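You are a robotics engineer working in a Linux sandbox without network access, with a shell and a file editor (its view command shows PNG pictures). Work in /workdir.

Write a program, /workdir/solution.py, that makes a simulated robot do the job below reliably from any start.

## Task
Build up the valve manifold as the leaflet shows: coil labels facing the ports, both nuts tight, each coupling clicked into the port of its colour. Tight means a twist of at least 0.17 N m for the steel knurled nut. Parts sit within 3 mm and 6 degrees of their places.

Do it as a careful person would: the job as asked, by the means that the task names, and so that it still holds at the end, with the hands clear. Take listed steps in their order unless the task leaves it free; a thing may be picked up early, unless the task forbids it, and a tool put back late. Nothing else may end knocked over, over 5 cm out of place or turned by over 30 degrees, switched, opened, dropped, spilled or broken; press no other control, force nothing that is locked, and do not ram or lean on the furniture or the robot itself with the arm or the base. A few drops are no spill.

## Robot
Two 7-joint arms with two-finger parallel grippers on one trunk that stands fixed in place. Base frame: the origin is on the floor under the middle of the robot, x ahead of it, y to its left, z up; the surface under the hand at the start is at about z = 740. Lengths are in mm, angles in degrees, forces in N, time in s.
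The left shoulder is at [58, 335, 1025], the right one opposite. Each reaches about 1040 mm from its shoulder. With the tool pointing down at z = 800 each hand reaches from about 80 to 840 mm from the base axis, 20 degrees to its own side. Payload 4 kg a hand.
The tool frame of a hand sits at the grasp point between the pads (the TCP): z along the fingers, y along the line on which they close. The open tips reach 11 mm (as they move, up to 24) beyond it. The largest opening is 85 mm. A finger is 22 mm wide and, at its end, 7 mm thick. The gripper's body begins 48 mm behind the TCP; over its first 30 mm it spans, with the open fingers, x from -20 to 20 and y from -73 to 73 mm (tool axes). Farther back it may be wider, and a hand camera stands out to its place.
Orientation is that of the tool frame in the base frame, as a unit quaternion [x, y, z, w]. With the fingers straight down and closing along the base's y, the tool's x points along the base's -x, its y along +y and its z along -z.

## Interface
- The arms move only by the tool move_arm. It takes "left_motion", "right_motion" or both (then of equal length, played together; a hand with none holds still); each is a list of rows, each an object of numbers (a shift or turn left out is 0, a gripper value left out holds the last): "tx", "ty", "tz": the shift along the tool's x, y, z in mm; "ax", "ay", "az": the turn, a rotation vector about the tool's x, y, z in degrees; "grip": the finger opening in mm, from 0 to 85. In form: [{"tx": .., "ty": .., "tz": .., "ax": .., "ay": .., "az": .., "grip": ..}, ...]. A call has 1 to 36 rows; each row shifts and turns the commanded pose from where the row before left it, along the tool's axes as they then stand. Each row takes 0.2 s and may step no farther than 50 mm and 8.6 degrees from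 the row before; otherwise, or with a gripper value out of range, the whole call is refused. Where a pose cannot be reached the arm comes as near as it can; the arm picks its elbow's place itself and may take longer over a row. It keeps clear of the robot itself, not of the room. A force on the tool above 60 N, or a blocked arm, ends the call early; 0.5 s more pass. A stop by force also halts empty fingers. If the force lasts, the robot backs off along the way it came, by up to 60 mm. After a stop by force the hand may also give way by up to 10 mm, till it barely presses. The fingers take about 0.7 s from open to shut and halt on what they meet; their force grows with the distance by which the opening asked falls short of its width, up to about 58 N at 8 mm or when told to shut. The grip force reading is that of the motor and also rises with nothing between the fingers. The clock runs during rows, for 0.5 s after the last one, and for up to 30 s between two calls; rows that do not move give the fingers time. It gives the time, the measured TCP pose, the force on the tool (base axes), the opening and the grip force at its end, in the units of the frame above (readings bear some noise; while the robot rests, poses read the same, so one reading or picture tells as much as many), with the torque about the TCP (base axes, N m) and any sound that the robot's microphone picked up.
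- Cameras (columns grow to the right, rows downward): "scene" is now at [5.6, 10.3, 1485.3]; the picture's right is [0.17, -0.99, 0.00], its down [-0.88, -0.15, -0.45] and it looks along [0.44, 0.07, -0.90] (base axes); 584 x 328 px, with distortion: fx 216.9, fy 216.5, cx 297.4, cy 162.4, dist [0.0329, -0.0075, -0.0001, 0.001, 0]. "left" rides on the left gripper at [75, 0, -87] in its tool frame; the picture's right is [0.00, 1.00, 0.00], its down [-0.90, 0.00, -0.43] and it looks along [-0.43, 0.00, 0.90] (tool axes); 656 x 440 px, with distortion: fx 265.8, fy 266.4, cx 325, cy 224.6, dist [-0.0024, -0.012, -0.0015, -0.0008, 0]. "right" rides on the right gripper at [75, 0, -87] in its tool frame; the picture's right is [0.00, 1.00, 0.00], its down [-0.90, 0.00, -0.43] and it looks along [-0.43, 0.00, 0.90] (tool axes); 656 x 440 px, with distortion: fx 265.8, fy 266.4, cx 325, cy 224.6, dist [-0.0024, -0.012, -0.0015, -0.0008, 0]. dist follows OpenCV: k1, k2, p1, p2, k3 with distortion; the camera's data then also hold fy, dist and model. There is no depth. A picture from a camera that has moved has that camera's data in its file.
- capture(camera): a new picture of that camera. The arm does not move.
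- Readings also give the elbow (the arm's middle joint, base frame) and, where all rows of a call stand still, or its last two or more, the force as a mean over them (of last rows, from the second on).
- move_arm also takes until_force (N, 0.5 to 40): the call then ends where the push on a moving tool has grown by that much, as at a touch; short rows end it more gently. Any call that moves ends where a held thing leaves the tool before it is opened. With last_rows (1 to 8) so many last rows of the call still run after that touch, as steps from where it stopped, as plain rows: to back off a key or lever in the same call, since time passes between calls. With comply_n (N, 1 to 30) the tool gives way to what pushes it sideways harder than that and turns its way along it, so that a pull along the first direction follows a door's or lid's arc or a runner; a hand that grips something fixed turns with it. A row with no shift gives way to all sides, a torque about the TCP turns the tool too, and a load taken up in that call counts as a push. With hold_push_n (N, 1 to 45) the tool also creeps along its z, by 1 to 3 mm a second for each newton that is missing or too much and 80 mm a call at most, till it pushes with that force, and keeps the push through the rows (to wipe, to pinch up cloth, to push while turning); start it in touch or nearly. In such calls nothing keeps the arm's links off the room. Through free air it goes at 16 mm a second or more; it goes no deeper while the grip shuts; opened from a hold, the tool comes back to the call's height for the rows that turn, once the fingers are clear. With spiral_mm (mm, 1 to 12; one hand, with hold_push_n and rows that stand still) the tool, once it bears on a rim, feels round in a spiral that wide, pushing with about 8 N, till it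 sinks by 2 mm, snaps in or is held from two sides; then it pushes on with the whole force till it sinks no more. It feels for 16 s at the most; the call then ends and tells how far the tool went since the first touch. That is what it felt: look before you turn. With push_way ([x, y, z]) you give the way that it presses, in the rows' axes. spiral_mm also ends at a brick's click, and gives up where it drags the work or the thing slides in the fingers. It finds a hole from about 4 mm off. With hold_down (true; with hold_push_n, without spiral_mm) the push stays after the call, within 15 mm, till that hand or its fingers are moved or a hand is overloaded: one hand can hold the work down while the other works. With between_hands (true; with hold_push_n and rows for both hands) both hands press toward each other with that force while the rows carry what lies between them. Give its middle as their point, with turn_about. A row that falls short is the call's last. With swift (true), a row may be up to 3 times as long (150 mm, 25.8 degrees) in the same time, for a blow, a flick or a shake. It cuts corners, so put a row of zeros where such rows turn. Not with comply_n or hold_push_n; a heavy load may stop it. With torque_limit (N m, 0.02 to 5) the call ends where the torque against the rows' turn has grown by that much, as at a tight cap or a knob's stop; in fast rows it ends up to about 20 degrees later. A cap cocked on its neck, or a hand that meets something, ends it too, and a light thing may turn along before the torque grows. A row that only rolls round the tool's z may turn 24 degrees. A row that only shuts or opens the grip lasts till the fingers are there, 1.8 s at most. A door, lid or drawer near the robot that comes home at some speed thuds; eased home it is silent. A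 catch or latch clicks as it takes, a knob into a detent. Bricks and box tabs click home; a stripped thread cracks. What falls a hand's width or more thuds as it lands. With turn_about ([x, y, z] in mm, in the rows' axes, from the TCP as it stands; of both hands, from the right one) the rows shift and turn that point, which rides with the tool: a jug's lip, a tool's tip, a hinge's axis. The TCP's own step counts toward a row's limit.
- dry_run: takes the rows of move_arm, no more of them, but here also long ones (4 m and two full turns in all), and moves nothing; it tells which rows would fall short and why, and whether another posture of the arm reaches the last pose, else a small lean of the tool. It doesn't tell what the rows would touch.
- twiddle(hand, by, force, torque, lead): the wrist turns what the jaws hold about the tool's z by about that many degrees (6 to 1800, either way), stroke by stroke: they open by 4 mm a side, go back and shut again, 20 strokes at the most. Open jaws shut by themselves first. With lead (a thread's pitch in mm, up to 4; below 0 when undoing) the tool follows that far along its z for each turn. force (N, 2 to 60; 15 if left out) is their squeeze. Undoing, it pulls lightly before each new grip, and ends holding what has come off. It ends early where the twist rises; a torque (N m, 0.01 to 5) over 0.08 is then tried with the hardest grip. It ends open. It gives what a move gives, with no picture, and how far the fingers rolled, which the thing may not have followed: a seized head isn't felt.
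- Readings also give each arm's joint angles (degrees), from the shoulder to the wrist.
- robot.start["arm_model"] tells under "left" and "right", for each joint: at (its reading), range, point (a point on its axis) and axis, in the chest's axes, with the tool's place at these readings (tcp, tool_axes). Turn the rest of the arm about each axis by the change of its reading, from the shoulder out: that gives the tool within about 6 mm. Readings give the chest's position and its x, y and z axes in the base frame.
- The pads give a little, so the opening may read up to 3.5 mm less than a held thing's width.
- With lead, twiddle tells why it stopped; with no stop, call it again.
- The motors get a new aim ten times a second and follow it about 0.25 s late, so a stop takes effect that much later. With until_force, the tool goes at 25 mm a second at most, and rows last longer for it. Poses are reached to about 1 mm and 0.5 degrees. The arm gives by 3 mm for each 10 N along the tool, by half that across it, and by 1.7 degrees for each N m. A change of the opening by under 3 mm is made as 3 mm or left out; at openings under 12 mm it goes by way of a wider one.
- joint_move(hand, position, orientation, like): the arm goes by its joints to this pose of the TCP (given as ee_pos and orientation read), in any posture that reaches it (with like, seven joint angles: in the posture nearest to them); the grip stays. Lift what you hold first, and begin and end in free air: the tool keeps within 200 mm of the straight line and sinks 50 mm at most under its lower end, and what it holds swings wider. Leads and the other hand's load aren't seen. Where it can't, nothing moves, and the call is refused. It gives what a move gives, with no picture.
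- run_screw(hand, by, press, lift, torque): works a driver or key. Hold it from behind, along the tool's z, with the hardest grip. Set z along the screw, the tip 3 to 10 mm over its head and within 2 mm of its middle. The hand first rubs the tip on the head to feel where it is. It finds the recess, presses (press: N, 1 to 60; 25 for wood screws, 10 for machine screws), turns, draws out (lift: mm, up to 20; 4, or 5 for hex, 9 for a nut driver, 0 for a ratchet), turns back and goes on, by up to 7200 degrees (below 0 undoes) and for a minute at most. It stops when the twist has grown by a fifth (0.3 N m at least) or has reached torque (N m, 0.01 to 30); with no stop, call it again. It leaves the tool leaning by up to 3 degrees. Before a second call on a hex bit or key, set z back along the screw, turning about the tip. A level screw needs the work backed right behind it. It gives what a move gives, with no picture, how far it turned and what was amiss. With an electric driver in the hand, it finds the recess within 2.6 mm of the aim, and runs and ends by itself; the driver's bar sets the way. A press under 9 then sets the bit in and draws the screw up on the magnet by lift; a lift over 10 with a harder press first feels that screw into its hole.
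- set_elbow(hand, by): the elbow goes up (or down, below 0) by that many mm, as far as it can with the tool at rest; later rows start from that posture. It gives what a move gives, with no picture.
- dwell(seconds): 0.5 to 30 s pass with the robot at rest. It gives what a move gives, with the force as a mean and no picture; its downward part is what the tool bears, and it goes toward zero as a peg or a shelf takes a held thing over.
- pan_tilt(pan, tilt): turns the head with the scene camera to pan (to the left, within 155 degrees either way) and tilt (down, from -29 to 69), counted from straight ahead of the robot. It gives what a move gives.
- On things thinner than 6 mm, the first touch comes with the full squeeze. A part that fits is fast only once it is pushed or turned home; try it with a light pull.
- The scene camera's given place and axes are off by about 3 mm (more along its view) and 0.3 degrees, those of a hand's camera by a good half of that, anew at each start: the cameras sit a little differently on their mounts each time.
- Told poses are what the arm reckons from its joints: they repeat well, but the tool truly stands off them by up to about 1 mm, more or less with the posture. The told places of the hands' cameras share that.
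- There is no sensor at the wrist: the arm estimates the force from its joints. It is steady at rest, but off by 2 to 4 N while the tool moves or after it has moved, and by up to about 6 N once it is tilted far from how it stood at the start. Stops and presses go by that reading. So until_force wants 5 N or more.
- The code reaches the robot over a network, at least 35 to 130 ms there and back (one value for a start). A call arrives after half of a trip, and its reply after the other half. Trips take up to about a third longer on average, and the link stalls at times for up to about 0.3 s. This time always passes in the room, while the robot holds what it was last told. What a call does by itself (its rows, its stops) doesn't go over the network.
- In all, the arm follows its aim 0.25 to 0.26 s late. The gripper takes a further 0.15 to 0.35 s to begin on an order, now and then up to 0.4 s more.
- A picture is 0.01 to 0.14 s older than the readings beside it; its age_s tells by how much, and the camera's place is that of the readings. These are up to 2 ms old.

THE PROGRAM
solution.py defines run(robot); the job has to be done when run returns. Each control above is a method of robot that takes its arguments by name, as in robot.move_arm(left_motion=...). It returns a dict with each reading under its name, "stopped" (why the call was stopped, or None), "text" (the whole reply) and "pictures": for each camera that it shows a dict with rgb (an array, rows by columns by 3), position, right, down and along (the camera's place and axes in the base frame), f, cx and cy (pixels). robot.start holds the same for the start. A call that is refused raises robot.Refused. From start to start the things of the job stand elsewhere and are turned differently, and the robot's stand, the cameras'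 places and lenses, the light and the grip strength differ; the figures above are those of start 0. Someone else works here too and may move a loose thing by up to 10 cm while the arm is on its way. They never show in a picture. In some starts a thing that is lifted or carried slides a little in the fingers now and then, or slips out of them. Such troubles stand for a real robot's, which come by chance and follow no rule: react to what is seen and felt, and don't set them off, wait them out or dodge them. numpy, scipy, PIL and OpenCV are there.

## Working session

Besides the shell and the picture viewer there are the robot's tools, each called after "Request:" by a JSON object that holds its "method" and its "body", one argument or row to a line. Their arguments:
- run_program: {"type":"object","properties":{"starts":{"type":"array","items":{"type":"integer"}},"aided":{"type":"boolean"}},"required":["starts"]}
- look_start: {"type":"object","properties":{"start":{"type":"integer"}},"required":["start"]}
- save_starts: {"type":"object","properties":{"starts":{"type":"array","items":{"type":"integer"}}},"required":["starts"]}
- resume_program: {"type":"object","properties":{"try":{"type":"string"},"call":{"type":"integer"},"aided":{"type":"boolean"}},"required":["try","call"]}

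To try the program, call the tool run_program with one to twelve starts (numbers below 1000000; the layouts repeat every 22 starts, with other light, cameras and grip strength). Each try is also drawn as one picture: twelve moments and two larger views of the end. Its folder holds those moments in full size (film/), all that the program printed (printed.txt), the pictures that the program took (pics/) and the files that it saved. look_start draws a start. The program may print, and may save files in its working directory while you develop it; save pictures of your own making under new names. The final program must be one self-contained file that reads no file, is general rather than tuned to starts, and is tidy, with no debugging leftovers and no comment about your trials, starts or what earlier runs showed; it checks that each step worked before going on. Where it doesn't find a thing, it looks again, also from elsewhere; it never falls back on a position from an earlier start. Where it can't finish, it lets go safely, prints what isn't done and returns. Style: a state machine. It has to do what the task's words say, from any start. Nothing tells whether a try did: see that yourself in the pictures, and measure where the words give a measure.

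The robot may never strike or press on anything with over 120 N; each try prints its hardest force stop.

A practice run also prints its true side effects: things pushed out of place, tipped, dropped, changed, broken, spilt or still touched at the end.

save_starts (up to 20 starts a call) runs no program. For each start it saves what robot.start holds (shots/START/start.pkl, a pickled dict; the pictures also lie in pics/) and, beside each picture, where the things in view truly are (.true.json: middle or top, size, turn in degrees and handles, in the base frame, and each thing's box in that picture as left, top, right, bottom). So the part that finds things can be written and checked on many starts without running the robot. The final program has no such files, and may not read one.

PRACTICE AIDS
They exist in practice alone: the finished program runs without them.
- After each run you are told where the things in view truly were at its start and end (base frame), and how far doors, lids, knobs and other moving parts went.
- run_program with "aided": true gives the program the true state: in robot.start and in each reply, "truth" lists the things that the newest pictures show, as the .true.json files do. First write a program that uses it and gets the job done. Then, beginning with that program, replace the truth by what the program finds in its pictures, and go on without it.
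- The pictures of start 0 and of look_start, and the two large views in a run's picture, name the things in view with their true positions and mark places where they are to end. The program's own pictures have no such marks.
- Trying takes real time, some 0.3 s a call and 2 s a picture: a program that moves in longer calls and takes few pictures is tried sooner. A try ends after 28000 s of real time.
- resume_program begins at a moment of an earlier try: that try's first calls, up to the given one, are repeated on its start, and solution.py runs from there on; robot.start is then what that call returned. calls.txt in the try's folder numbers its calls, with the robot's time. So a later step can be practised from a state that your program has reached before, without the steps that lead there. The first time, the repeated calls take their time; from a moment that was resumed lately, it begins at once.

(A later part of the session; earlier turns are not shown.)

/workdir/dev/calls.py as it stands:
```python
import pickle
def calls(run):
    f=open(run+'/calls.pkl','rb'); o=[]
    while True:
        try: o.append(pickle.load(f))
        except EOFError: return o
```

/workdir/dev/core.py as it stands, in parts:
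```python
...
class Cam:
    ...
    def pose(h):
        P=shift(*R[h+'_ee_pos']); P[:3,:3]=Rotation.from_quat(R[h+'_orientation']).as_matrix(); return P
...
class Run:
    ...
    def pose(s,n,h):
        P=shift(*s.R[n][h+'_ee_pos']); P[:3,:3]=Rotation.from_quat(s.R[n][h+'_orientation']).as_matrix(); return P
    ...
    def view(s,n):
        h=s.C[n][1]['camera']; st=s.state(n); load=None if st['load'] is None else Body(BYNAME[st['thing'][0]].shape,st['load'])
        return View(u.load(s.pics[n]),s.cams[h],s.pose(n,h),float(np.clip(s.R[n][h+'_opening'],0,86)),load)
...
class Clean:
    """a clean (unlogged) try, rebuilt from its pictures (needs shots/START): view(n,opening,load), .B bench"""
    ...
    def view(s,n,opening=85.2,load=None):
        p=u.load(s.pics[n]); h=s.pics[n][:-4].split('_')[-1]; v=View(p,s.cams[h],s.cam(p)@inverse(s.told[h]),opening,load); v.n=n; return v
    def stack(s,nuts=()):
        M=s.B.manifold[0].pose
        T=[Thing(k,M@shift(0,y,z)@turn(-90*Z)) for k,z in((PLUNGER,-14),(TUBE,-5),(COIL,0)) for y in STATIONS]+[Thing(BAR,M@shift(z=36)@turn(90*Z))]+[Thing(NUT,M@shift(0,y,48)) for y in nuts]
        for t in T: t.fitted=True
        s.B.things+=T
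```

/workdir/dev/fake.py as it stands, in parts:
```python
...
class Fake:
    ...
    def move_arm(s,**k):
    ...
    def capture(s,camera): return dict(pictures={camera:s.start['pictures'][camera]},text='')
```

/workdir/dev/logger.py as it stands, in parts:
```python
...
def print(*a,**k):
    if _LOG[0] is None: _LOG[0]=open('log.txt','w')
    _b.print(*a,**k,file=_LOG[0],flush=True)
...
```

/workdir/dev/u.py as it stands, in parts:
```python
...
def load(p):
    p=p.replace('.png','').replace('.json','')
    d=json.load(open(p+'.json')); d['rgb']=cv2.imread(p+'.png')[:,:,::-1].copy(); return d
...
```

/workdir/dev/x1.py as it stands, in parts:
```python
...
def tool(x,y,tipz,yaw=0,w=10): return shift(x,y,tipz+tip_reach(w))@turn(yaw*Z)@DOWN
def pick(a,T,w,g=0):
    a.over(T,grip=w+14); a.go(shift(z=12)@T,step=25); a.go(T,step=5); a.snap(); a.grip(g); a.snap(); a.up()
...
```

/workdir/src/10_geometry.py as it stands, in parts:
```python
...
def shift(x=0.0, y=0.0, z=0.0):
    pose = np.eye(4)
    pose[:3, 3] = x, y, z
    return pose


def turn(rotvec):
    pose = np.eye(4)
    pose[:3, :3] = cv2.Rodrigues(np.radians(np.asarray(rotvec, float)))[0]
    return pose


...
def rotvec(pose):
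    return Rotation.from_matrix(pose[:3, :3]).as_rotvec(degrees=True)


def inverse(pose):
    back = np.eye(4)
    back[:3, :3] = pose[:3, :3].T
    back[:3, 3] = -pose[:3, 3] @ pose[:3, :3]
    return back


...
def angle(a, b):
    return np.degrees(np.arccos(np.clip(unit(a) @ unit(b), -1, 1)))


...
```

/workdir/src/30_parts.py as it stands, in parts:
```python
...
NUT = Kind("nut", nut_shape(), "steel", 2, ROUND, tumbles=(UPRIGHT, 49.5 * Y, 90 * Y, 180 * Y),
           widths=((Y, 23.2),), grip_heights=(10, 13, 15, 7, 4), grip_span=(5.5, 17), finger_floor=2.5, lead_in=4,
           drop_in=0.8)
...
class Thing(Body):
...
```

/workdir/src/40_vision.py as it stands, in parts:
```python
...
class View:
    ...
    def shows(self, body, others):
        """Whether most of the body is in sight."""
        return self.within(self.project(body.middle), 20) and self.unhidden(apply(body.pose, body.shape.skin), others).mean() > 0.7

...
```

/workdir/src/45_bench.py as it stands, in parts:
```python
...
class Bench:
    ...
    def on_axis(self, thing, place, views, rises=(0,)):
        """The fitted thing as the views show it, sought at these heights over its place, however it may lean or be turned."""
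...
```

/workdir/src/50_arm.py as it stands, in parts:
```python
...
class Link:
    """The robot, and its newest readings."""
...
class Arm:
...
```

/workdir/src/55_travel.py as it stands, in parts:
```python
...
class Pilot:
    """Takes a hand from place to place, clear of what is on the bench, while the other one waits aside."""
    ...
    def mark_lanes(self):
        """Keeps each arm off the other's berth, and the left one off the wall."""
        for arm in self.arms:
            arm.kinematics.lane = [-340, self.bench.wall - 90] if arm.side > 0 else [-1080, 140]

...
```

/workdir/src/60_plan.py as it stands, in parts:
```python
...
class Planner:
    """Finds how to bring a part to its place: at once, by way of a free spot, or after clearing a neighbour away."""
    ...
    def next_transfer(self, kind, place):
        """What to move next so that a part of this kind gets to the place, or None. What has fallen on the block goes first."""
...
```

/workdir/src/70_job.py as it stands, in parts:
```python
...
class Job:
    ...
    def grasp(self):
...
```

```bash
cd /workdir; grep -v "^   #" runs/034_start409/log.txt | cut -c1-170 | head -60; grep -n "stop" runs/034_start409/log.txt | cut -c1-260 | head -5
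```

```text
== choose fit nut
 plan 2s nut[512.8,-383.3,750.7]/50:0.00 home=True  right w23 lean 35/15 cost 2.4,1.4 to [612.6,-310.2,852.6]
== identify fit nut
 orient 4 nut[512.8,-384.0,750.6]/50:0.00 ev 0.00 
Hitch: the nut is not where it was
== recover fit nut
== search fit nut
 review gone: | ok: red :0.51
 seek 5 4s missing ['nut'] doubts | last red coupling[501.7,-291.0,747.8]/90:0.51 blue coupling[467.5,-142.2,747.8]/90:0.00
== search fit nut
 review gone: green coupling[789.7,6.3,747.8]/90:0.00 | ok: red :0.58
 seek 45 25s missing ['green coupling', 'nut'] doubts nut[782.2,-47.9,750.7]/50:0.63 green coupling[861.0,-18.4,747.8]/90:0.53 nut[780.5,-45.3,748.5]/0:0.39 | last red co
 seek 4 1s missing ['green coupling'] doubts | last blue coupling[467.8,-142.5,747.8]/90:0.58 nut[782.0,-47.9,750.7]/50:0.66
 seek 4 0s missing [] doubts | last nut[782.0,-47.9,750.7]/50:0.66 green coupling[861.7,-18.7,747.8]/90:0.59
== choose fit nut
 plan 3s nut[782.0,-47.9,750.7]/50:0.66 home=False  left w23 lean 26/26 cost 1.1,1.2 to [365.4,93.1,767.2]
== identify fit nut
 orient 4 nut[781.9,-48.0,751.1]/50:0.68 ev 1.05 
== choose fit nut
 plan 3s nut[781.9,-48.0,751.1]/50:0.68 home=False  left w23 lean 26/26 cost 1.1,1.1 to [365.4,93.1,767.2]
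== approach fit nut
 review gone: | ok: nut:0.71 gree:0.56
 pinpoint nut[782.2,-47.8,751.0]/50:0.71 moved [0.0,0.0,-0.0]
 lower short -0.7 lat [-0.4,-0.2]
 pinpoint nut[782.2,-47.8,750.9]/50:0.73 moved [0.0,-0.0,-0.2]
 lower short -0.7 lat [-0.4,-0.2]
 pinpoint nut[782.1,-47.8,750.7]/50:0.76 moved [-0.1,0.0,-0.2]
== grasp fit nut
== carry fit nut
 review gone: | ok:
== put_down fit nut
 lower short 7.7 lat [0.0,0.3]
 review gone: | ok: nut:0.77
== choose fit nut
 plan 2s nut[359.6,90.0,750.7]/50:0.77 home=True  left w23 lean 20/30 cost 0.8,2.7 to [607.6,-302.3,852.8]
== approach fit nut
 review gone: | ok: nut:0.79
 pinpoint nut[358.4,89.9,750.5]/50:0.78 moved [0.0,0.2,-0.2]
 lower short -0.2 lat [0.4,0.0]
 pinpoint nut[358.8,89.9,750.3]/50:0.75 moved [0.4,0.0,-0.2]
 lower short -1.0 lat [-0.6,-0.1]
 pinpoint nut[358.7,90.1,750.1]/50:0.79 moved [-0.1,0.2,-0.1]
== grasp fit nut
== carry fit nut
 review gone: | ok: red :0.58
 as_seen [616.9,-307.7,824.6] [0.1,-0.0,0.4]
== insert fit nut
 lower short 7.1 lat [0.0,-0.7]
== verify fit nut
 as_seen [616.7,-307.8,824.5] [-0.2,-0.1,0.3]
 SITS True 1 nut 0.76 [0.0,0.2,-0.1] [-0.1,-0.0,-0.0]
== tighten tighten nut
 review gone: | ok: red :0.45
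 as_seen [617.3,-307.9,824.7] [0.5,-0.2,0.4]
 lower short 0.5 lat [0.3,0.1]
== verify tighten nut
 as_seen [616.7,-308.1,818.5] [-0.2,-0.4,0.5]
 SITS True 1 nut 0.77 [0.1,0.1,-0.1] [-0.1,0.2,0.0]
== tighten tighten nut
 review gone: | ok:
193:   #162 t=1010.5  l {8,until_force: 12.0} p=[365.1,93.2,766.8] yaw=29.8 tilt=25.1 F=[1.1,0.8,2.7] T=[0.01,-0.03,-0.01] o=23.5 g=56.5 j=[4,49,-28,105,0,44,124] rt=2.0 stopped in row 8 (left hand): the force on the tool changed by as much as was asked; the c
255:   #200 t=1247.2 twiddle r {by: 600.0,torque: 0.3,lead: 1.0} p=[618.3,-308.3,849.0] yaw=12.6 tilt=1.9 F=[1.4,2.1,-0.4] T=[-0.29,0.2,-0.21] o=35.1 g=0.0 j=[22,50,40,77,-33,67,-146] rt=45.8 fingers rolled: 401.0 strokes: 4 stopped: the twist at the wrist ros
269:   #207 t=1280.8 twiddle r {by: 600.0,torque: 0.3,lead: 1.0} p=[616.4,-112.1,849.3] yaw=-170.1 tilt=0.6 F=[0.9,2.0,-0.7] T=[-0.49,0.31,-0.31] o=35.1 g=0.0 j=[20,50,-2,67,2,64,-12] rt=35.8 fingers rolled: 85.0 strokes: 3 stopped: the twist at the wrist rose
283:   #214 t=1301.1 twiddle r {by: 600.0,torque: 0.3,lead: 1.0} p=[617.4,-308.0,847.6] yaw=-180.3 tilt=0.0 F=[1.0,1.3,0.3] T=[-0.31,-0.05,-0.18] o=35.7 g=0.1 j=[2,44,0,78,0,57,-2] rt=22.5 fingers rolled: 0.0 strokes: 2 stopped: the twist at the wrist rose to 
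```

```bash
cd /workdir && cat > dev/t_400.py <<'EOF'
from core import *
exec(open('dev/fake.py').read())
R=Clean('032_start400'); R.stack([98]); B=R.B
class F: start=R.start; Refused=Exception
L=Link(F); arms=[Arm(L,'left'),Arm(L,'right')]; Pilot(arms,B).mark_lanes(); P=Planner(arms,B)
t=Thing(NUT,pickle.load(open('dev/nut400.pkl','rb'))); B.things.append(t); p0=t.pose; m=t.middle
for sp in (0,30,60,90,135,180,225,270,315):
    t.pose=shift(*m)@turn(sp*Z)@shift(*-m)@p0; t0=time.time()
    T=P.next_transfer(NUT,B.manifold[0].pose@shift(0,-98,54.2))
    print(sp,f'{time.time()-t0:.0f}s',T and (T.home,T.pick.arm.name,round(T.pick.cost,1),round(T.pick.grasp.width,1),round(angle(T.pick.tool[:3,2],-Z))),flush=True)
EOF
timeout 500 python3 dev/t_400.py
```

```text
0 13s None
30 13s None
60 14s None
90 8s (False, 'left', np.float64(22.8), np.float64(23.2), 41)
135 8s (False, 'right', np.float64(21.0), np.float64(23.2), 26)
180 13s None
225 13s None
270 8s (False, 'left', np.float64(17.9), np.float64(23.2), 35)
315 8s (False, 'right', np.float64(14.6), np.float64(23.2), 35)
```

```bash
cd /workdir && cat src/*.py > solution.py && cp solution.py solution_clean_035.py && python3 -c "import solution"
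```

```text
(no output)
```

Request:
{"method": "run_program", "body": {
  "starts": [411,412,413,414,415,416,417,418,419,420,421]
}}

```text
start 411: the program ran to its end; ended at 1439 s after 580 calls; force stops 0; side effects: none; picture: runs/035_start411/film.png
truly, at the start (base frame, mm): valve plunger middle [719.0, -45.0, 758.0], turned -159.0 degrees; brass core tube middle [335.0, 74.0, 765.0], turned -131.0 degrees; black solenoid coil middle [691.0, -167.0, 758.0], turned 166.0 degrees; valve plunger middle [670.0, 162.0, 758.0], turned 150.0 degrees; brass core tube middle [651.0, 57.0, 765.0], turned -55.0 degrees; black solenoid coil middle [636.0, -361.0, 758.0], turned -128.0 degrees; valve plunger middle [477.0, -75.0, 758.0], turned 154.0 degrees; brass core tube middle [755.0, -15.0, 765.0], turned -154.0 degrees; black solenoid coil middle [756.0, -337.0, 758.0], turned 59.0 degrees; red clamp bar middle [525.0, -200.0, 746.0], turned -96.0 degrees; blue outlet coupling middle [482.0, 23.0, 748.0], turned -121.0 degrees; red outlet coupling middle [418.0, 114.0, 748.0], turned -5.0 degrees; green outlet coupling middle [735.0, 141.0, 748.0], turned 127.0 degrees; steel knurled nut middle [771.0, -256.0, 748.0], turned -177.0 degrees; steel knurled nut middle [454.0, -414.0, 748.0], turned 148.0 degrees; valve parts holder middle [555.0, 145.0, 749.0], turned -90.0 degrees
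truly, at the end (base frame, mm): brass core tube middle [617.0, -110.0, 790.0], turned -176.0 degrees; black solenoid coil middle [624.0, -163.0, 788.0], turned -90.0 degrees; brass core tube middle [617.0, -56.0, 790.0], turned -55.0 degrees; black solenoid coil middle [624.0, -56.0, 788.0], turned -90.0 degrees; brass core tube middle [617.0, -164.0, 790.0], turned 146.0 degrees; black solenoid coil middle [623.0, -110.0, 788.0], turned -90.0 degrees; red clamp bar middle [617.0, -110.0, 812.0], turned -90.0 degrees; blue outlet coupling middle [573.0, -56.0, 781.0], turned -179.0 degrees; red outlet coupling middle [573.0, -110.0, 781.0], turned 179.0 degrees; green outlet coupling middle [573.0, -164.0, 781.0], turned -27.0 degrees; steel knurled nut middle [617.0, -208.0, 826.0], turned -151.0 degrees; steel knurled nut middle [617.0, -12.0, 827.0], turned 170.0 degrees; valve parts holder middle [555.0, 145.0, 749.0], turned -90.0 degrees
Hitch: the green coupling is not where it was
The manifold is built up.

start 412: the program ran to its end; ended at 1379 s after 553 calls; force stops 0; side effects: none; picture: runs/035_start412/film.png
truly, at the start (base frame, mm): valve plunger middle [462.0, 4.0, 758.0], turned -118.0 degrees; brass core tube middle [644.0, 6.0, 765.0], turned -16.0 degrees; black solenoid coil middle [367.0, -496.0, 758.0], turned 140.0 degrees; valve plunger middle [685.0, 45.0, 758.0], turned 118.0 degrees; brass core tube middle [788.0, -26.0, 765.0], turned 170.0 degrees; black solenoid coil middle [494.0, -384.0, 758.0], turned 137.0 degrees; valve plunger middle [677.0, 157.0, 758.0], turned 179.0 degrees; brass core tube middle [479.0, -308.0, 765.0], turned 130.0 degrees; black solenoid coil middle [686.0, -352.0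, 758.0], turned -18.0 degrees; red clamp bar middle [691.0, -192.0, 746.0], turned 80.0 degrees; blue outlet coupling middle [356.0, 63.0, 748.0], turned 12.0 degrees; red outlet coupling middle [710.0, -37.0, 748.0], turned 124.0 degrees; green outlet coupling middle [736.0, 50.0, 748.0], turned -76.0 degrees; steel knurled nut middle [508.0, -260.0, 748.0], turned 120.0 degrees; steel knurled nut middle [778.0, -192.0, 748.0], turned 143.0 degrees; valve parts holder middle [555.0, 45.0, 749.0], turned -90.0 degrees
truly, at the end (base frame, mm): brass core tube middle [617.0, -210.0, 790.0], turned -46.0 degrees; black solenoid coil middle [623.0, -266.0, 788.0], turned -110.0 degrees; brass core tube middle [617.0, -264.0, 790.0], turned 38.0 degrees; black solenoid coil middle [624.0, -156.0, 788.0], turned -90.0 degrees; brass core tube middle [617.0, -156.0, 790.0], turned 143.0 degrees; black solenoid coil middle [624.0, -210.0, 788.0], turned -90.0 degrees; red clamp bar middle [617.0, -210.0, 812.0], turned 90.0 degrees; blue outlet coupling middle [573.0, -156.0, 781.0], turned -180.0 degrees; red outlet coupling middle [573.0, -210.0, 781.0], turned -169.0 degrees; green outlet coupling middle [573.0, -264.0, 781.0], turned 180.0 degrees; steel knurled nut middle [617.0, -112.0, 827.0], turned 137.0 degrees; steel knurled nut middle [617.0, -308.0, 826.0], turned 84.0 degrees; valve parts holder middle [555.0, 45.0, 749.0], turned -90.0 degrees
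A coil does not seem to sit in its place.
The manifold is built up.

start 413: the program ran to its end; ended at 1555 s after 647 calls; force stops 0; side effects: none; picture: runs/035_start413/film.png
truly, at the start (base frame, mm): valve plunger middle [666.0, 28.0, 758.0], turned -59.0 degrees; brass core tube middle [654.0, 101.0, 765.0], turned 3.0 degrees; black solenoid coil middle [458.0, -127.0, 758.0], turned 12.0 degrees; valve plunger middle [500.0, 140.0, 758.0], turned -87.0 degrees; brass core tube middle [488.0, -250.0, 765.0], turned 145.0 degrees; black solenoid coil middle [617.0, -519.0, 758.0], turned 2.0 degrees; valve plunger middle [411.0, -144.0, 758.0], turned 165.0 degrees; brass core tube middle [777.0, 14.0, 765.0], turned 178.0 degrees; black solenoid coil middle [731.0, -420.0, 758.0], turned 24.0 degrees; red clamp bar middle [464.0, -430.0, 746.0], turned -152.0 degrees; blue outlet coupling middle [689.0, -42.0, 748.0], turned 29.0 degrees; red outlet coupling middle [432.0, -51.0, 748.0], turned -157.0 degrees; green outlet coupling middle [640.0, 167.0, 748.0], turned -68.0 degrees; steel knurled nut middle [705.0, -241.0, 748.0], turned -2.0 degrees; steel knurled nut middle [734.0, -305.0, 748.0], turned 90.0 degrees; valve parts holder middle [555.0, 45.0, 749.0], turned -90.0 degrees
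truly, at the end (base frame, mm): brass core tube middle [617.0, -210.0, 790.0], turned 3.0 degrees; black solenoid coil middle [624.0, -156.0, 788.0], turned -90.0 degrees; brass core tube middle [617.0, -156.0, 790.0], turned 146.0 degrees; black solenoid coil middle [623.0, -210.0, 788.0], turned -90.0 degrees; black solenoid coil middle [624.0, -265.0, 788.0], turned -90.0 degrees; red clamp bar middle [618.0, -210.0, 812.0], turned -90.0 degrees; blue outlet coupling middle [574.0, -156.0, 781.0], turned 101.0 degrees; red outlet coupling middle [574.0, -210.0, 781.0], turned -179.0 degrees; green outlet coupling middle [574.0, -264.0, 781.0], turned 178.0 degrees; steel knurled nut middle [617.0, -308.0, 826.0], turned -82.0 degrees; steel knurled nut middle [617.0, -112.0, 826.0], turned 87.0 degrees; valve parts holder middle [555.0, 45.0, 749.0], turned -90.0 degrees
Hitch: the left hand was stopped: stopped in row 8 (left hand): the held thing left the tool; the commanded pose is now the measured one
Hitch: the fingers missed the plunger
Hitch: the left hand was stopped: stopped in row 6 (left hand): the held thing left the tool; the commanded pose is now the measured one
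The manifold is built up.

start 414: the program ran to its end; ended at 1891 s after 900 calls; force stops 0; side effects: none; picture: runs/035_start414/film.png
truly, at the start (base frame, mm): valve plunger middle [411.0, -86.0, 758.0], turned 17.0 degrees; brass core tube middle [389.0, 33.0, 765.0], turned 129.0 degrees; black solenoid coil middle [500.0, -49.0, 758.0], turned 157.0 degrees; valve plunger middle [707.0, -176.0, 758.0], turned -59.0 degrees; brass core tube middle [547.0, -110.0, 765.0], turned -5.0 degrees; black solenoid coil middle [546.0, -371.0, 758.0], turned 86.0 degrees; valve plunger middle [702.0, 68.0, 745.0], turned 101.0 degrees; brass core tube middle [635.0, -343.0, 765.0], turned -133.0 degrees; black solenoid coil middle [791.0, -430.0, 758.0], turned 25.0 degrees; red clamp bar middle [749.0, -108.0, 746.0], turned 89.0 degrees; blue outlet coupling middle [610.0, 242.0, 748.0], turned -126.0 degrees; red outlet coupling middle [573.0, -166.0, 748.0], turned 33.0 degrees; green outlet coupling middle [732.0, 98.0, 748.0], turned 104.0 degrees; steel knurled nut middle [735.0, -365.0, 748.0], turned -78.0 degrees; steel knurled nut middle [807.0, -345.0, 748.0], turned 43.0 degrees; valve parts holder middle [624.0, 107.0, 749.0], turned -71.0 degrees
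truly, at the end (base frame, mm): brass core tube middle [667.0, -214.0, 790.0], turned 86.0 degrees; black solenoid coil middle [673.0, -106.0, 788.0], turned -90.0 degrees; brass core tube middle [667.0, -160.0, 790.0], turned -6.0 degrees; black solenoid coil middle [674.0, -160.0, 788.0], turned -90.0 degrees; brass core tube middle [667.0, -106.0, 790.0], turned -102.0 degrees; black solenoid coil middle [673.0, -214.0, 788.0], turned -91.0 degrees; red clamp bar middle [668.0, -160.0, 812.0], turned 90.0 degrees; blue outlet coupling middle [623.0, -106.0, 781.0], turned -179.0 degrees; red outlet coupling middle [623.0, -160.0, 781.0], turned 180.0 degrees; green outlet coupling middle [623.0, -214.0, 781.0], turned -79.0 degrees; steel knurled nut middle [667.0, -62.0, 827.0], turned 16.0 degrees; steel knurled nut middle [667.0, -258.0, 826.0], turned 16.0 degrees; valve parts holder middle [624.0, 107.0, 749.0], turned -71.0 degrees
Hitch: the left hand was stopped: stopped in row 9 (left hand): the held thing left the tool; the commanded pose is now the measured one
Hitch: the right hand was stopped: stopped in row 6 (right hand): the held thing left the tool; the commanded pose is now the measured one
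Hitch: the right hand was stopped: stopped in row 5 (right hand): the held thing left the tool; the commanded pose is now the measured one
Hitch: the left hand was stopped: stopped in row 2 (left hand): the held thing left the tool; the commanded pose is now the measured one
Hitch: the green coupling does not sit in its place
Hitch: the right hand was stopped: stopped (right hand): the held thing left the tool; the commanded pose is now the measured one
The manifold is built up.

start 415: the program ran to its end; ended at 1448 s after 594 calls; force stops 0; side effects: none; picture: runs/035_start415/film.png
truly, at the start (base frame, mm): valve plunger middle [438.0, 1.0, 758.0], turned 154.0 degrees; brass core tube middle [341.0, -137.0, 765.0], turned 163.0 degrees; black solenoid coil middle [698.0, -403.0, 758.0], turned 96.0 degrees; valve plunger middle [514.0, 204.0, 758.0], turned 74.0 degrees; brass core tube middle [709.0, 111.0, 765.0], turned -43.0 degrees; black solenoid coil middle [645.0, -604.0, 758.0], turned -137.0 degrees; valve plunger middle [551.0, 144.0, 758.0], turned -7.0 degrees; brass core tube middle [535.0, -199.0, 765.0], turned -44.0 degrees; black solenoid coil middle [502.0, -396.0, 758.0], turned -82.0 degrees; red clamp bar middle [734.0, -225.0, 746.0], turned -95.0 degrees; blue outlet coupling middle [430.0, -209.0, 748.0], turned 143.0 degrees; red outlet coupling middle [481.0, -305.0, 748.0], turned -177.0 degrees; green outlet coupling middle [661.0, -82.0, 748.0], turned -175.0 degrees; steel knurled nut middle [384.0, -447.0, 748.0], turned 66.0 degrees; steel knurled nut middle [592.0, -430.0, 748.0], turned -62.0 degrees; valve parts holder middle [555.0, 45.0, 749.0], turned -90.0 degrees
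truly, at the end (base frame, mm): black solenoid coil middle [623.0, -264.0, 788.0], turned -90.0 degrees; brass core tube middle [617.0, -210.0, 790.0], turned -58.0 degrees; black solenoid coil middle [624.0, -156.0, 788.0], turned -90.0 degrees; brass core tube middle [617.0, -264.0, 790.0], turned -104.0 degrees; black solenoid coil middle [624.0, -210.0, 788.0], turned -90.0 degrees; red clamp bar middle [617.0, -211.0, 812.0], turned -91.0 degrees; blue outlet coupling middle [574.0, -156.0, 781.0], turned 180.0 degrees; red outlet coupling middle [574.0, -210.0, 781.0], turned 36.0 degrees; green outlet coupling middle [573.0, -264.0, 781.0], turned -101.0 degrees; steel knurled nut middle [617.0, -308.0, 826.0], turned 20.0 degrees; steel knurled nut middle [617.0, -112.0, 826.0], turned -19.0 degrees; valve parts holder middle [555.0, 45.0, 749.0], turned -90.0 degrees
The manifold is built up.

start 416: the program ran to its end; ended at 1421 s after 621 calls; force stops 0; side effects: none; picture: runs/035_start416/film.png
truly, at the start (base frame, mm): valve plunger middle [714.0, 67.0, 758.0], turned 116.0 degrees; brass core tube middle [487.0, -46.0, 765.0], turned 0.0 degrees; black solenoid coil middle [826.0, -252.0, 758.0], turned 27.0 degrees; valve plunger middle [462.0, 2.0, 758.0], turned 128.0 degrees; brass core tube middle [796.0, -116.0, 765.0], turned -80.0 degrees; black solenoid coil middle [424.0, -360.0, 758.0], turned -147.0 degrees; valve plunger middle [656.0, 215.0, 758.0], turned -80.0 degrees; brass core tube middle [587.0, -213.0, 765.0], turned 97.0 degrees; black solenoid coil middle [591.0, -356.0, 758.0], turned -51.0 degrees; red clamp bar middle [732.0, -231.0, 746.0], turned 82.0 degrees; blue outlet coupling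 middle [790.0, 89.0, 748.0], turned -144.0 degrees; red outlet coupling middle [812.0, -184.0, 748.0], turned -37.0 degrees; green outlet coupling middle [450.0, 83.0, 748.0], turned 31.0 degrees; steel knurled nut middle [524.0, -224.0, 748.0], turned -177.0 degrees; steel knurled nut middle [595.0, -567.0, 748.0], turned 64.0 degrees; valve parts holder middle [605.0, 95.0, 749.0], turned -90.0 degrees
truly, at the end (base frame, mm): black solenoid coil middle [673.0, -214.0, 788.0], turned -90.0 degrees; brass core tube middle [667.0, -106.0, 790.0], turned -19.0 degrees; black solenoid coil middle [674.0, -160.0, 788.0], turned -90.0 degrees; brass core tube middle [667.0, -160.0, 790.0], turned 99.0 degrees; black solenoid coil middle [674.0, -106.0, 788.0], turned -89.0 degrees; red clamp bar middle [667.0, -161.0, 812.0], turned 90.0 degrees; blue outlet coupling middle [623.0, -106.0, 781.0], turned -14.0 degrees; red outlet coupling middle [623.0, -160.0, 781.0], turned -180.0 degrees; green outlet coupling middle [623.0, -214.0, 781.0], turned -180.0 degrees; steel knurled nut middle [667.0, -258.0, 826.0], turned 153.0 degrees; steel knurled nut middle [667.0, -62.0, 827.0], turned 125.0 degrees; valve parts holder middle [605.0, 95.0, 749.0], turned -90.0 degrees
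Hitch: the right hand was stopped: stopped in row 6 (right hand): the held thing left the tool; the commanded pose is now the measured one
Hitch: the left hand was stopped: stopped in row 6 (left hand): the held thing left the tool; the commanded pose is now the measured one
The manifold is built up.

start 417: the program ran to its end; ended at 1493 s after 650 calls; force stops 0; side effects: none; picture: runs/035_start417/film.png
truly, at the start (base frame, mm): valve plunger middle [623.0, -278.0, 758.0], turned -87.0 degrees; brass core tube middle [731.0, 120.0, 765.0], turned 153.0 degrees; black solenoid coil middle [531.0, -50.0, 758.0], turned 161.0 degrees; valve plunger middle [551.0, 11.0, 758.0], turned 120.0 degrees; brass core tube middle [454.0, 58.0, 765.0], turned 143.0 degrees; black solenoid coil middle [549.0, -262.0, 758.0], turned 100.0 degrees; valve plunger middle [661.0, 166.0, 758.0], turned 55.0 degrees; brass core tube middle [536.0, -133.0, 765.0], turned -5.0 degrees; black solenoid coil middle [744.0, -546.0, 758.0], turned -171.0 degrees; red clamp bar middle [825.0, -240.0, 746.0], turned -99.0 degrees; blue outlet coupling middle [735.0, -53.0, 748.0], turned 113.0 degrees; red outlet coupling middle [602.0, -112.0, 748.0], turned -119.0 degrees; green outlet coupling middle [791.0, -11.0, 748.0], turned -41.0 degrees; steel knurled nut middle [614.0, -512.0, 748.0], turned 6.0 degrees; steel knurled nut middle [763.0, -226.0, 748.0], turned 120.0 degrees; valve parts holder middle [655.0, 45.0, 749.0], turned -90.0 degrees
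truly, at the end (base frame, mm): black solenoid coil middle [724.0, -210.0, 788.0], turned -90.0 degrees; brass core tube middle [717.0, -156.0, 790.0], turned 98.0 degrees; black solenoid coil middle [723.0, -264.0, 788.0], turned -90.0 degrees; black solenoid coil middle [723.0, -156.0, 788.0], turned -90.0 degrees; red clamp bar middle [717.0, -211.0, 812.0], turned -90.0 degrees; blue outlet coupling middle [673.0, -156.0, 781.0], turned -101.0 degrees; red outlet coupling middle [673.0, -210.0, 781.0], turned 101.0 degrees; green outlet coupling middle [673.0, -264.0, 781.0], turned -179.0 degrees; steel knurled nut middle [717.0, -308.0, 826.0], turned 6.0 degrees; steel knurled nut middle [717.0, -112.0, 827.0], turned 124.0 degrees
The manifold is built up.

start 418: the program ran to its end; ended at 1355 s after 565 calls; force stops 0; side effects: none; picture: runs/035_start418/film.png
truly, at the start (base frame, mm): valve plunger middle [488.0, -152.0, 758.0], turned 24.0 degrees; brass core tube middle [417.0, 117.0, 765.0], turned 82.0 degrees; black solenoid coil middle [652.0, -322.0, 758.0], turned -7.0 degrees; valve plunger middle [625.0, 49.0, 758.0], turned 47.0 degrees; brass core tube middle [427.0, 0.0, 765.0], turned 38.0 degrees; black solenoid coil middle [458.0, -354.0, 758.0], turned 10.0 degrees; valve plunger middle [519.0, -90.0, 758.0], turned -125.0 degrees; brass core tube middle [472.0, 32.0, 765.0], turned 2.0 degrees; black solenoid coil middle [421.0, -99.0, 758.0], turned 101.0 degrees; red clamp bar middle [736.0, -33.0, 746.0], turned -91.0 degrees; blue outlet coupling middle [675.0, 199.0, 748.0], turned 142.0 degrees; red outlet coupling middle [624.0, 133.0, 748.0], turned -93.0 degrees; green outlet coupling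 middle [464.0, 305.0, 748.0], turned -61.0 degrees; steel knurled nut middle [479.0, -28.0, 748.0], turned 47.0 degrees; steel knurled nut middle [630.0, -475.0, 748.0], turned 13.0 degrees; valve parts holder middle [555.0, 145.0, 749.0], turned -90.0 degrees
truly, at the end (base frame, mm): black solenoid coil middle [624.0, -110.0, 788.0], turned -90.0 degrees; brass core tube middle [617.0, -110.0, 790.0], turned 9.0 degrees; black solenoid coil middle [624.0, -164.0, 788.0], turned -90.0 degrees; black solenoid coil middle [623.0, -56.0, 788.0], turned -90.0 degrees; red clamp bar middle [617.0, -110.0, 812.0], turned -90.0 degrees; blue outlet coupling middle [574.0, -56.0, 781.0], turned -32.0 degrees; red outlet coupling middle [573.0, -110.0, 781.0], turned 179.0 degrees; green outlet coupling middle [572.0, -164.0, 781.0], turned 180.0 degrees; steel knurled nut middle [617.0, -12.0, 827.0], turned 40.0 degrees; steel knurled nut middle [617.0, -208.0, 826.0], turned 15.0 degrees; valve parts holder middle [555.0, 145.0, 749.0], turned -90.0 degrees
The manifold is built up.

start 419: the program ran to its end; ended at 1388 s after 520 calls; force stops 0; side effects: none; picture: runs/035_start419/film.png
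truly, at the start (base frame, mm): valve plunger middle [739.0, 188.0, 758.0], turned -39.0 degrees; brass core tube middle [678.0, 122.0, 765.0], turned 19.0 degrees; black solenoid coil middle [681.0, -342.0, 758.0], turned 12.0 degrees; valve plunger middle [627.0, 180.0, 758.0], turned 164.0 degrees; brass core tube middle [439.0, -85.0, 765.0], turned -50.0 degrees; black solenoid coil middle [754.0, -127.0, 758.0], turned 137.0 degrees; valve plunger middle [456.0, -140.0, 758.0], turned -70.0 degrees; brass core tube middle [500.0, -138.0, 765.0], turned 81.0 degrees; black solenoid coil middle [583.0, -298.0, 758.0], turned 32.0 degrees; red clamp bar middle [672.0, -18.0, 746.0], turned 82.0 degrees; blue outlet coupling middle [373.0, 105.0, 748.0], turned -112.0 degrees; red outlet coupling middle [454.0, -212.0, 748.0], turned 5.0 degrees; green outlet coupling middle [531.0, -16.0, 748.0], turned -115.0 degrees; steel knurled nut middle [755.0, 29.0, 748.0], turned 171.0 degrees; steel knurled nut middle [646.0, -455.0, 748.0], turned 73.0 degrees; valve parts holder middle [555.0, 145.0, 749.0], turned -90.0 degrees
truly, at the end (base frame, mm): black solenoid coil middle [623.0, -56.0, 788.0], turned -90.0 degrees; black solenoid coil middle [623.0, -164.0, 788.0], turned -90.0 degrees; black solenoid coil middle [623.0, -110.0, 788.0], turned -91.0 degrees; red clamp bar middle [618.0, -110.0, 812.0], turned 90.0 degrees; blue outlet coupling middle [573.0, -56.0, 781.0], turned -180.0 degrees; red outlet coupling middle [573.0, -110.0, 781.0], turned -179.0 degrees; green outlet coupling middle [573.0, -164.0, 781.0], turned 102.0 degrees; steel knurled nut middle [617.0, -208.0, 826.0], turned 140.0 degrees; steel knurled nut middle [617.0, -12.0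, 826.0], turned 117.0 degrees; valve parts holder middle [555.0, 145.0, 749.0], turned -90.0 degrees
The manifold is built up.

start 420: the program ran to its end; ended at 1499 s after 614 calls; force stops 0; side effects: none; picture: runs/035_start420/film.png
truly, at the start (base frame, mm): valve plunger middle [792.0, -33.0, 758.0], turned -159.0 degrees; brass core tube middle [757.0, -125.0, 765.0], turned 73.0 degrees; black solenoid coil middle [602.0, -415.0, 758.0], turned -43.0 degrees; valve plunger middle [550.0, 169.0, 758.0], turned 108.0 degrees; brass core tube middle [630.0, 78.0, 765.0], turned -169.0 degrees; black solenoid coil middle [743.0, -458.0, 758.0], turned -71.0 degrees; valve plunger middle [464.0, -72.0, 758.0], turned 137.0 degrees; brass core tube middle [820.0, 108.0, 765.0], turned -74.0 degrees; black solenoid coil middle [754.0, -324.0, 758.0], turned 57.0 degrees; red clamp bar middle [438.0, -212.0, 746.0], turned 128.0 degrees; blue outlet coupling middle [604.0, -36.0, 748.0], turned -98.0 degrees; red outlet coupling middle [668.0, -218.0, 748.0], turned -40.0 degrees; green outlet coupling middle [698.0, -45.0, 748.0], turned 54.0 degrees; steel knurled nut middle [340.0, -419.0, 748.0], turned 57.0 degrees; steel knurled nut middle [757.0, -173.0, 748.0], turned -52.0 degrees; valve parts holder middle [555.0, 45.0, 749.0], turned -90.0 degrees
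truly, at the end (base frame, mm): brass core tube middle [617.0, -210.0, 790.0], turned 88.0 degrees; black solenoid coil middle [623.0, -156.0, 788.0], turned -90.0 degrees; black solenoid coil middle [624.0, -210.0, 788.0], turned -90.0 degrees; black solenoid coil middle [624.0, -264.0, 788.0], turned -90.0 degrees; red clamp bar middle [617.0, -209.0, 812.0], turned 90.0 degrees; blue outlet coupling middle [574.0, -156.0, 781.0], turned 79.0 degrees; red outlet coupling middle [573.0, -210.0, 781.0], turned -101.0 degrees; green outlet coupling middle [573.0, -264.0, 781.0], turned 33.0 degrees; steel knurled nut middle [617.0, -112.0, 826.0], turned 146.0 degrees; steel knurled nut middle [617.0, -308.0, 826.0], turned -111.0 degrees; valve parts holder middle [555.0, 45.0, 749.0], turned -90.0 degrees
The manifold is built up.

start 421: the program ran to its end; ended at 1337 s after 563 calls; force stops 0; side effects: none; picture: runs/035_start421/film.png
truly, at the start (base frame, mm): valve plunger middle [390.0, 43.0, 758.0], turned 82.0 degrees; brass core tube middle [774.0, -102.0, 765.0], turned 8.0 degrees; black solenoid coil middle [453.0, -142.0, 758.0], turned -19.0 degrees; valve plunger middle [605.0, 247.0, 763.0], turned 125.0 degrees; brass core tube middle [485.0, 27.0, 765.0], turned 54.0 degrees; black solenoid coil middle [707.0, -404.0, 758.0], turned -169.0 degrees; valve plunger middle [541.0, 66.0, 758.0], turned 47.0 degrees; brass core tube middle [528.0, -50.0, 765.0], turned 111.0 degrees; black solenoid coil middle [495.0, -431.0, 758.0], turned -158.0 degrees; red clamp bar middle [695.0, -30.0, 746.0], turned 101.0 degrees; blue outlet coupling middle [459.0, 166.0, 748.0], turned 27.0 degrees; red outlet coupling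 middle [616.0, 107.0, 748.0], turned 86.0 degrees; green outlet coupling middle [484.0, 284.0, 748.0], turned 119.0 degrees; steel knurled nut middle [555.0, -410.0, 748.0], turned 170.0 degrees; steel knurled nut middle [686.0, -237.0, 748.0], turned 40.0 degrees; manifold leaflet middle [907.0, -124.0, 873.0], turned -89.0 degrees
truly, at the end (base frame, mm): brass core tube middle [617.0, -164.0, 790.0], turned -68.0 degrees; black solenoid coil middle [623.0, -164.0, 788.0], turned -90.0 degrees; brass core tube middle [617.0, -56.0, 790.0], turned 54.0 degrees; black solenoid coil middle [623.0, -56.0, 788.0], turned -90.0 degrees; brass core tube middle [617.0, -110.0, 790.0], turned 109.0 degrees; black solenoid coil middle [623.0, -110.0, 788.0], turned -90.0 degrees; red clamp bar middle [618.0, -110.0, 812.0], turned 90.0 degrees; blue outlet coupling middle [573.0, -56.0, 781.0], turned -180.0 degrees; red outlet coupling middle [573.0, -110.0, 781.0], turned 11.0 degrees; green outlet coupling middle [573.0, -164.0, 781.0], turned -179.0 degrees; steel knurled nut middle [617.0, -208.0, 827.0], turned 170.0 degrees; steel knurled nut middle [617.0, -12.0, 826.0], turned 32.0 degrees; valve parts holder middle [612.0, 195.0, 749.0], turned -108.0 degrees
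The manifold is built up.
```

Request:
{"method": "save_starts", "body": {
  "starts": [412]
}}

```text
shots/412: start.pkl, pics/000_scene.true.json, pics/000_right.true.json, pics/000_left.true.json
```

```bash
cd /workdir && cat > dev/t_412.py <<'EOF'
from core import *
R=Clean('035_start412'); R.stack([]); B=R.B; bar=B.things.pop(); c=B.things[8]; o=[]
for n in sorted(R.pics):
    if not 190<n<400: continue
    v=R.view(n,40)
    if norm(v.eye-c.middle)<300 and v.shows(c,[]):
        p=B.on_axis(c,c.pose,[v]); o.append(f"{n}({v.tool[0,3]:.0f},{v.tool[1,3]:.0f},{v.tool[2,3]:.0f}):{rotvec(inverse(c.pose)@p.pose)[2]:.0f}/{p.match:.2f}")
    else: o.append(f"{n}({v.tool[0,3]:.0f},{v.tool[1,3]:.0f},{v.tool[2,3]:.0f})")
print(*o)
EOF
python3 dev/t_412.py
```

```text
194(616,-260,875):17/0.15 202(617,-259,874):-3/0.14 204(690,-188,828):2/0.08 206(691,-188,793):-1/0.10 208(691,-188,768):0/0.07 213(419,-10,828) 220(419,-11,828) 222(504,-373,848) 224(503,-374,813) 226(504,-374,788) 231(609,-157,878):10/0.13 239(609,-156,878):23/0.17 241(685,-358,846):-4/0.07 243(684,-359,811):-1/0.09 245(684,-359,786):3/0.08 249(617,-211,875):5/0.11 257(617,-211,876):3/0.13 259(376,-487,848) 261(376,-486,813) 263(377,-486,787) 268(609,-264,878):2/0.07 275(609,-264,878):-0/0.73 277(422,-15,827) 280(420,-15,791) 282(421,-16,765) 286(617,-212,892):1/0.17 293(617,-211,895):-17/0.41 298(524,-198,829) 300(488,-154,800) 302(396,-256,807) 304(435,-295,807) 306(507,-260,831) 309(507,-260,795) 311(507,-259,770) 315(616,-113,915):-22/0.32 322(616,-112,914):-20/0.36 324(617,-113,914):-22/0.38 341(615,-113,909):-22/0.35 343(744,-263,805):-18/0.46 345(769,-303,811) 351(818,-204,821) 357(823,-158,837) 359(778,-198,829) 361(777,-198,793) 363(777,-198,767) 367(614,-313,913):-16/0.37 374(614,-312,911):-15/0.35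 376(616,-309,914):-25/0.33 393(616,-308,910):-20/0.59 395(616,-113,909)
```

```bash
cd /workdir && python3 - <<'EOF'
from PIL import Image
import glob
im=Image.new('RGB',(1312,880))
for i,n in enumerate((275,282,286,293)):
    im.paste(Image.open(glob.glob(f'runs/035_start412/pics/{n}_*.png')[0]),(656*(i%2),440*(i//2)))
im.save('view/p412.png')
EOF
sed -n 274,296p runs/035_start412/calls.txt | tr '\n' ';'; ls runs/035_start412/pics/{275,277,282,286,293}_*.png
```

```text
274 508.2 s move_arm;275 510.0 s move_arm;276 512.4 s move_arm;277 512.5 s capture;278 514.2 s move_arm;279 515.2 s move_arm;280 518.0 s move_arm;281 518.8 s move_arm;282 520.0 s move_arm;283 521.9 s move_arm;284 522.0 s capture;285 524.1 s move_arm;286 524.2 s capture;287 525.9 s move_arm;288 528.0 s move_arm;289 575.1 s twiddle;290 575.9 s move_arm;291 576.9 s move_arm;292 623.5 s twiddle;293 624.3 s move_arm;294 625.3 s move_arm;295 681.5 s twiddle;296 682.3 s move_arm;runs/035_start412/pics/275_right.png
runs/035_start412/pics/277_right.png
runs/035_start412/pics/282_right.png
runs/035_start412/pics/286_right.png
runs/035_start412/pics/293_right.png
```

View /workdir/view/p412.png

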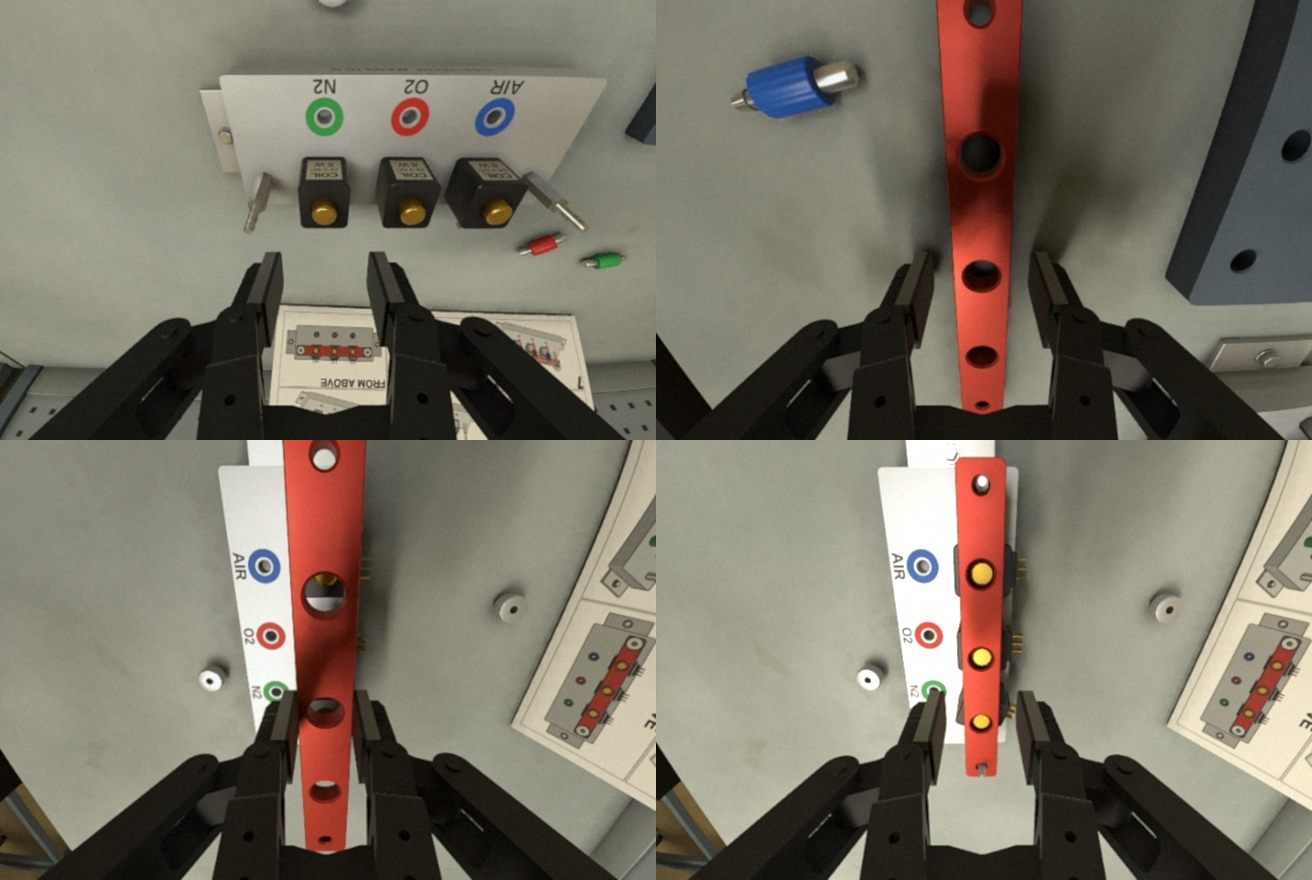

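```bash
cd /workdir && python3 - <<'EOF'
import glob,os
ns=sorted(int(os.path.basename(p).split('_')[0]) for p in glob.glob('runs/035_start412/pics/*.png') if '/000_' not in p)
L=open('runs/035_start412/calls.txt').read().split('\n'); caps=[int(l.split()[0]) for l in L if 'capture' in l]
m=dict(zip(ns,caps)); print({n:m[n] for n in(268,275,277,282,286,293)}); print(';'.join(L[m[275]-1:m[293]]))
EOF
cat > solution.py <<'EOF'
def run(robot):
    print({k: robot.start[k] for k in ("right_ee_pos", "right_orientation", "right_opening") if k in robot.start})
    r = robot.capture(camera="scene")
    print([(t["name"], t["centre"], t["yaw"], t["tilt"]) for t in r["truth"] if "coil" in t["name"] or "bar" in t["name"]])
EOF
```

```text
{268: 233, 275: 240, 277: 242, 282: 246, 286: 250, 293: 257}
240 440.2 s capture;241 447.4 s move_arm;242 447.5 s capture;243 450.0 s move_arm;244 450.1 s capture;245 452.1 s move_arm;246 452.2 s capture;247 453.7 s move_arm;248 455.5 s move_arm;249 458.5 s move_arm;250 458.6 s capture;251 460.0 s move_arm;252 461.1 s move_arm;253 465.4 s move_arm;254 466.2 s move_arm;255 467.7 s move_arm;256 469.5 s move_arm;257 469.6 s capture
```

Request:
{"method": "resume_program", "body": {
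  "try": "035_start412",
  "call": 250,
  "aided": true
}}

```text
start 412: the program ran to its end; ended at 459 s after 1 calls; force stops 0; side effects: wv bar is still touched; picture: runs/037_start412/film.png
truly, at the start (base frame, mm): valve plunger middle [462.0, 4.0, 758.0], turned -118.0 degrees; brass core tube middle [644.0, 6.0, 765.0], turned -16.0 degrees; black solenoid coil middle [367.0, -496.0, 758.0], turned 140.0 degrees; valve plunger middle [685.0, 45.0, 758.0], turned 118.0 degrees; brass core tube middle [788.0, -26.0, 765.0], turned 170.0 degrees; black solenoid coil middle [494.0, -384.0, 758.0], turned 137.0 degrees; valve plunger middle [677.0, 157.0, 758.0], turned 179.0 degrees; brass core tube middle [479.0, -308.0, 765.0], turned 130.0 degrees; black solenoid coil middle [686.0, -352.0, 758.0], turned -18.0 degrees; red clamp bar middle [691.0, -192.0, 746.0], turned 80.0 degrees; blue outlet coupling middle [356.0, 63.0, 748.0], turned 12.0 degrees; red outlet coupling middle [710.0, -37.0, 748.0], turned 124.0 degrees; green outlet coupling middle [736.0, 50.0, 748.0], turned -76.0 degrees; steel knurled nut middle [508.0, -260.0, 748.0], turned 120.0 degrees; steel knurled nut middle [778.0, -192.0, 748.0], turned 143.0 degrees; valve parts holder middle [555.0, 45.0, 749.0], turned -90.0 degrees
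truly, at the end (base frame, mm): valve plunger middle [617.0, -156.0, 774.0], turned -134.0 degrees; brass core tube middle [617.0, -209.0, 790.0], turned -46.0 degrees; black solenoid coil middle [624.0, -264.0, 788.0], turned -90.0 degrees; valve plunger middle [617.0, -210.0, 774.0], turned 103.0 degrees; brass core tube middle [617.0, -264.0, 790.0], turned 51.0 degrees; black solenoid coil middle [624.0, -155.0, 788.0], turned -90.0 degrees; valve plunger middle [617.0, -264.0, 774.0], turned 146.0 degrees; brass core tube middle [617.0, -156.0, 790.0], turned 144.0 degrees; black solenoid coil middle [624.0, -209.0, 788.0], turned -90.0 degrees; red clamp bar middle [617.0, -211.0, 870.0], turned 90.0 degrees; blue outlet coupling middle [356.0, 63.0, 748.0], turned 12.0 degrees; red outlet coupling middle [710.0, -37.0, 748.0], turned 124.0 degrees; green outlet coupling middle [736.0, 50.0, 748.0], turned -76.0 degrees; steel knurled nut middle [508.0, -260.0, 748.0], turned 120.0 degrees; steel knurled nut middle [778.0, -192.0, 748.0], turned 143.0 degrees; valve parts holder middle [555.0, 45.0, 749.0], turned -90.0 degrees
{'right_ee_pos': [616.8, -210.9, 892.6], 'right_orientation': [0.708, 0.706, -0.001, 0.002], 'right_opening': 26.0}
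[('black solenoid coil', [624.0, -264.0, 788.0], -90.0, 0), ('black solenoid coil', [624.0, -155.0, 788.0], -90.0, 0), ('black solenoid coil', [624.0, -209.0, 788.0], -90.0, 0), ('red clamp bar', [617.0, -211.0, 870.0], 90.0, 0)]
```

```bash
cd /workdir && cat > solution.py <<'EOF'
def run(robot):
    def show(r):
        print({k[6:]: r[k] for k in ("right_ee_pos", "right_orientation", "right_opening", "right_contact_force", "right_ft_torque") if k in r}, r.get("stopped"))
        r = robot.capture(camera="scene")
        print([(t["name"][-4:], t["centre"], t["yaw"], t["tilt"]) for t in r["truth"] if "coil" in t["name"] or "bar" in t["name"]])
    show(robot.start)
    robot.capture(camera="right")
    show(robot.move_arm(right_motion=[{"tx": 0}]))
    show(robot.move_arm(right_motion=[{"grip": 34}]))
    show(robot.move_arm(right_motion=[{"tz": -12}] * 5))
EOF
```

```text
(no output)
```

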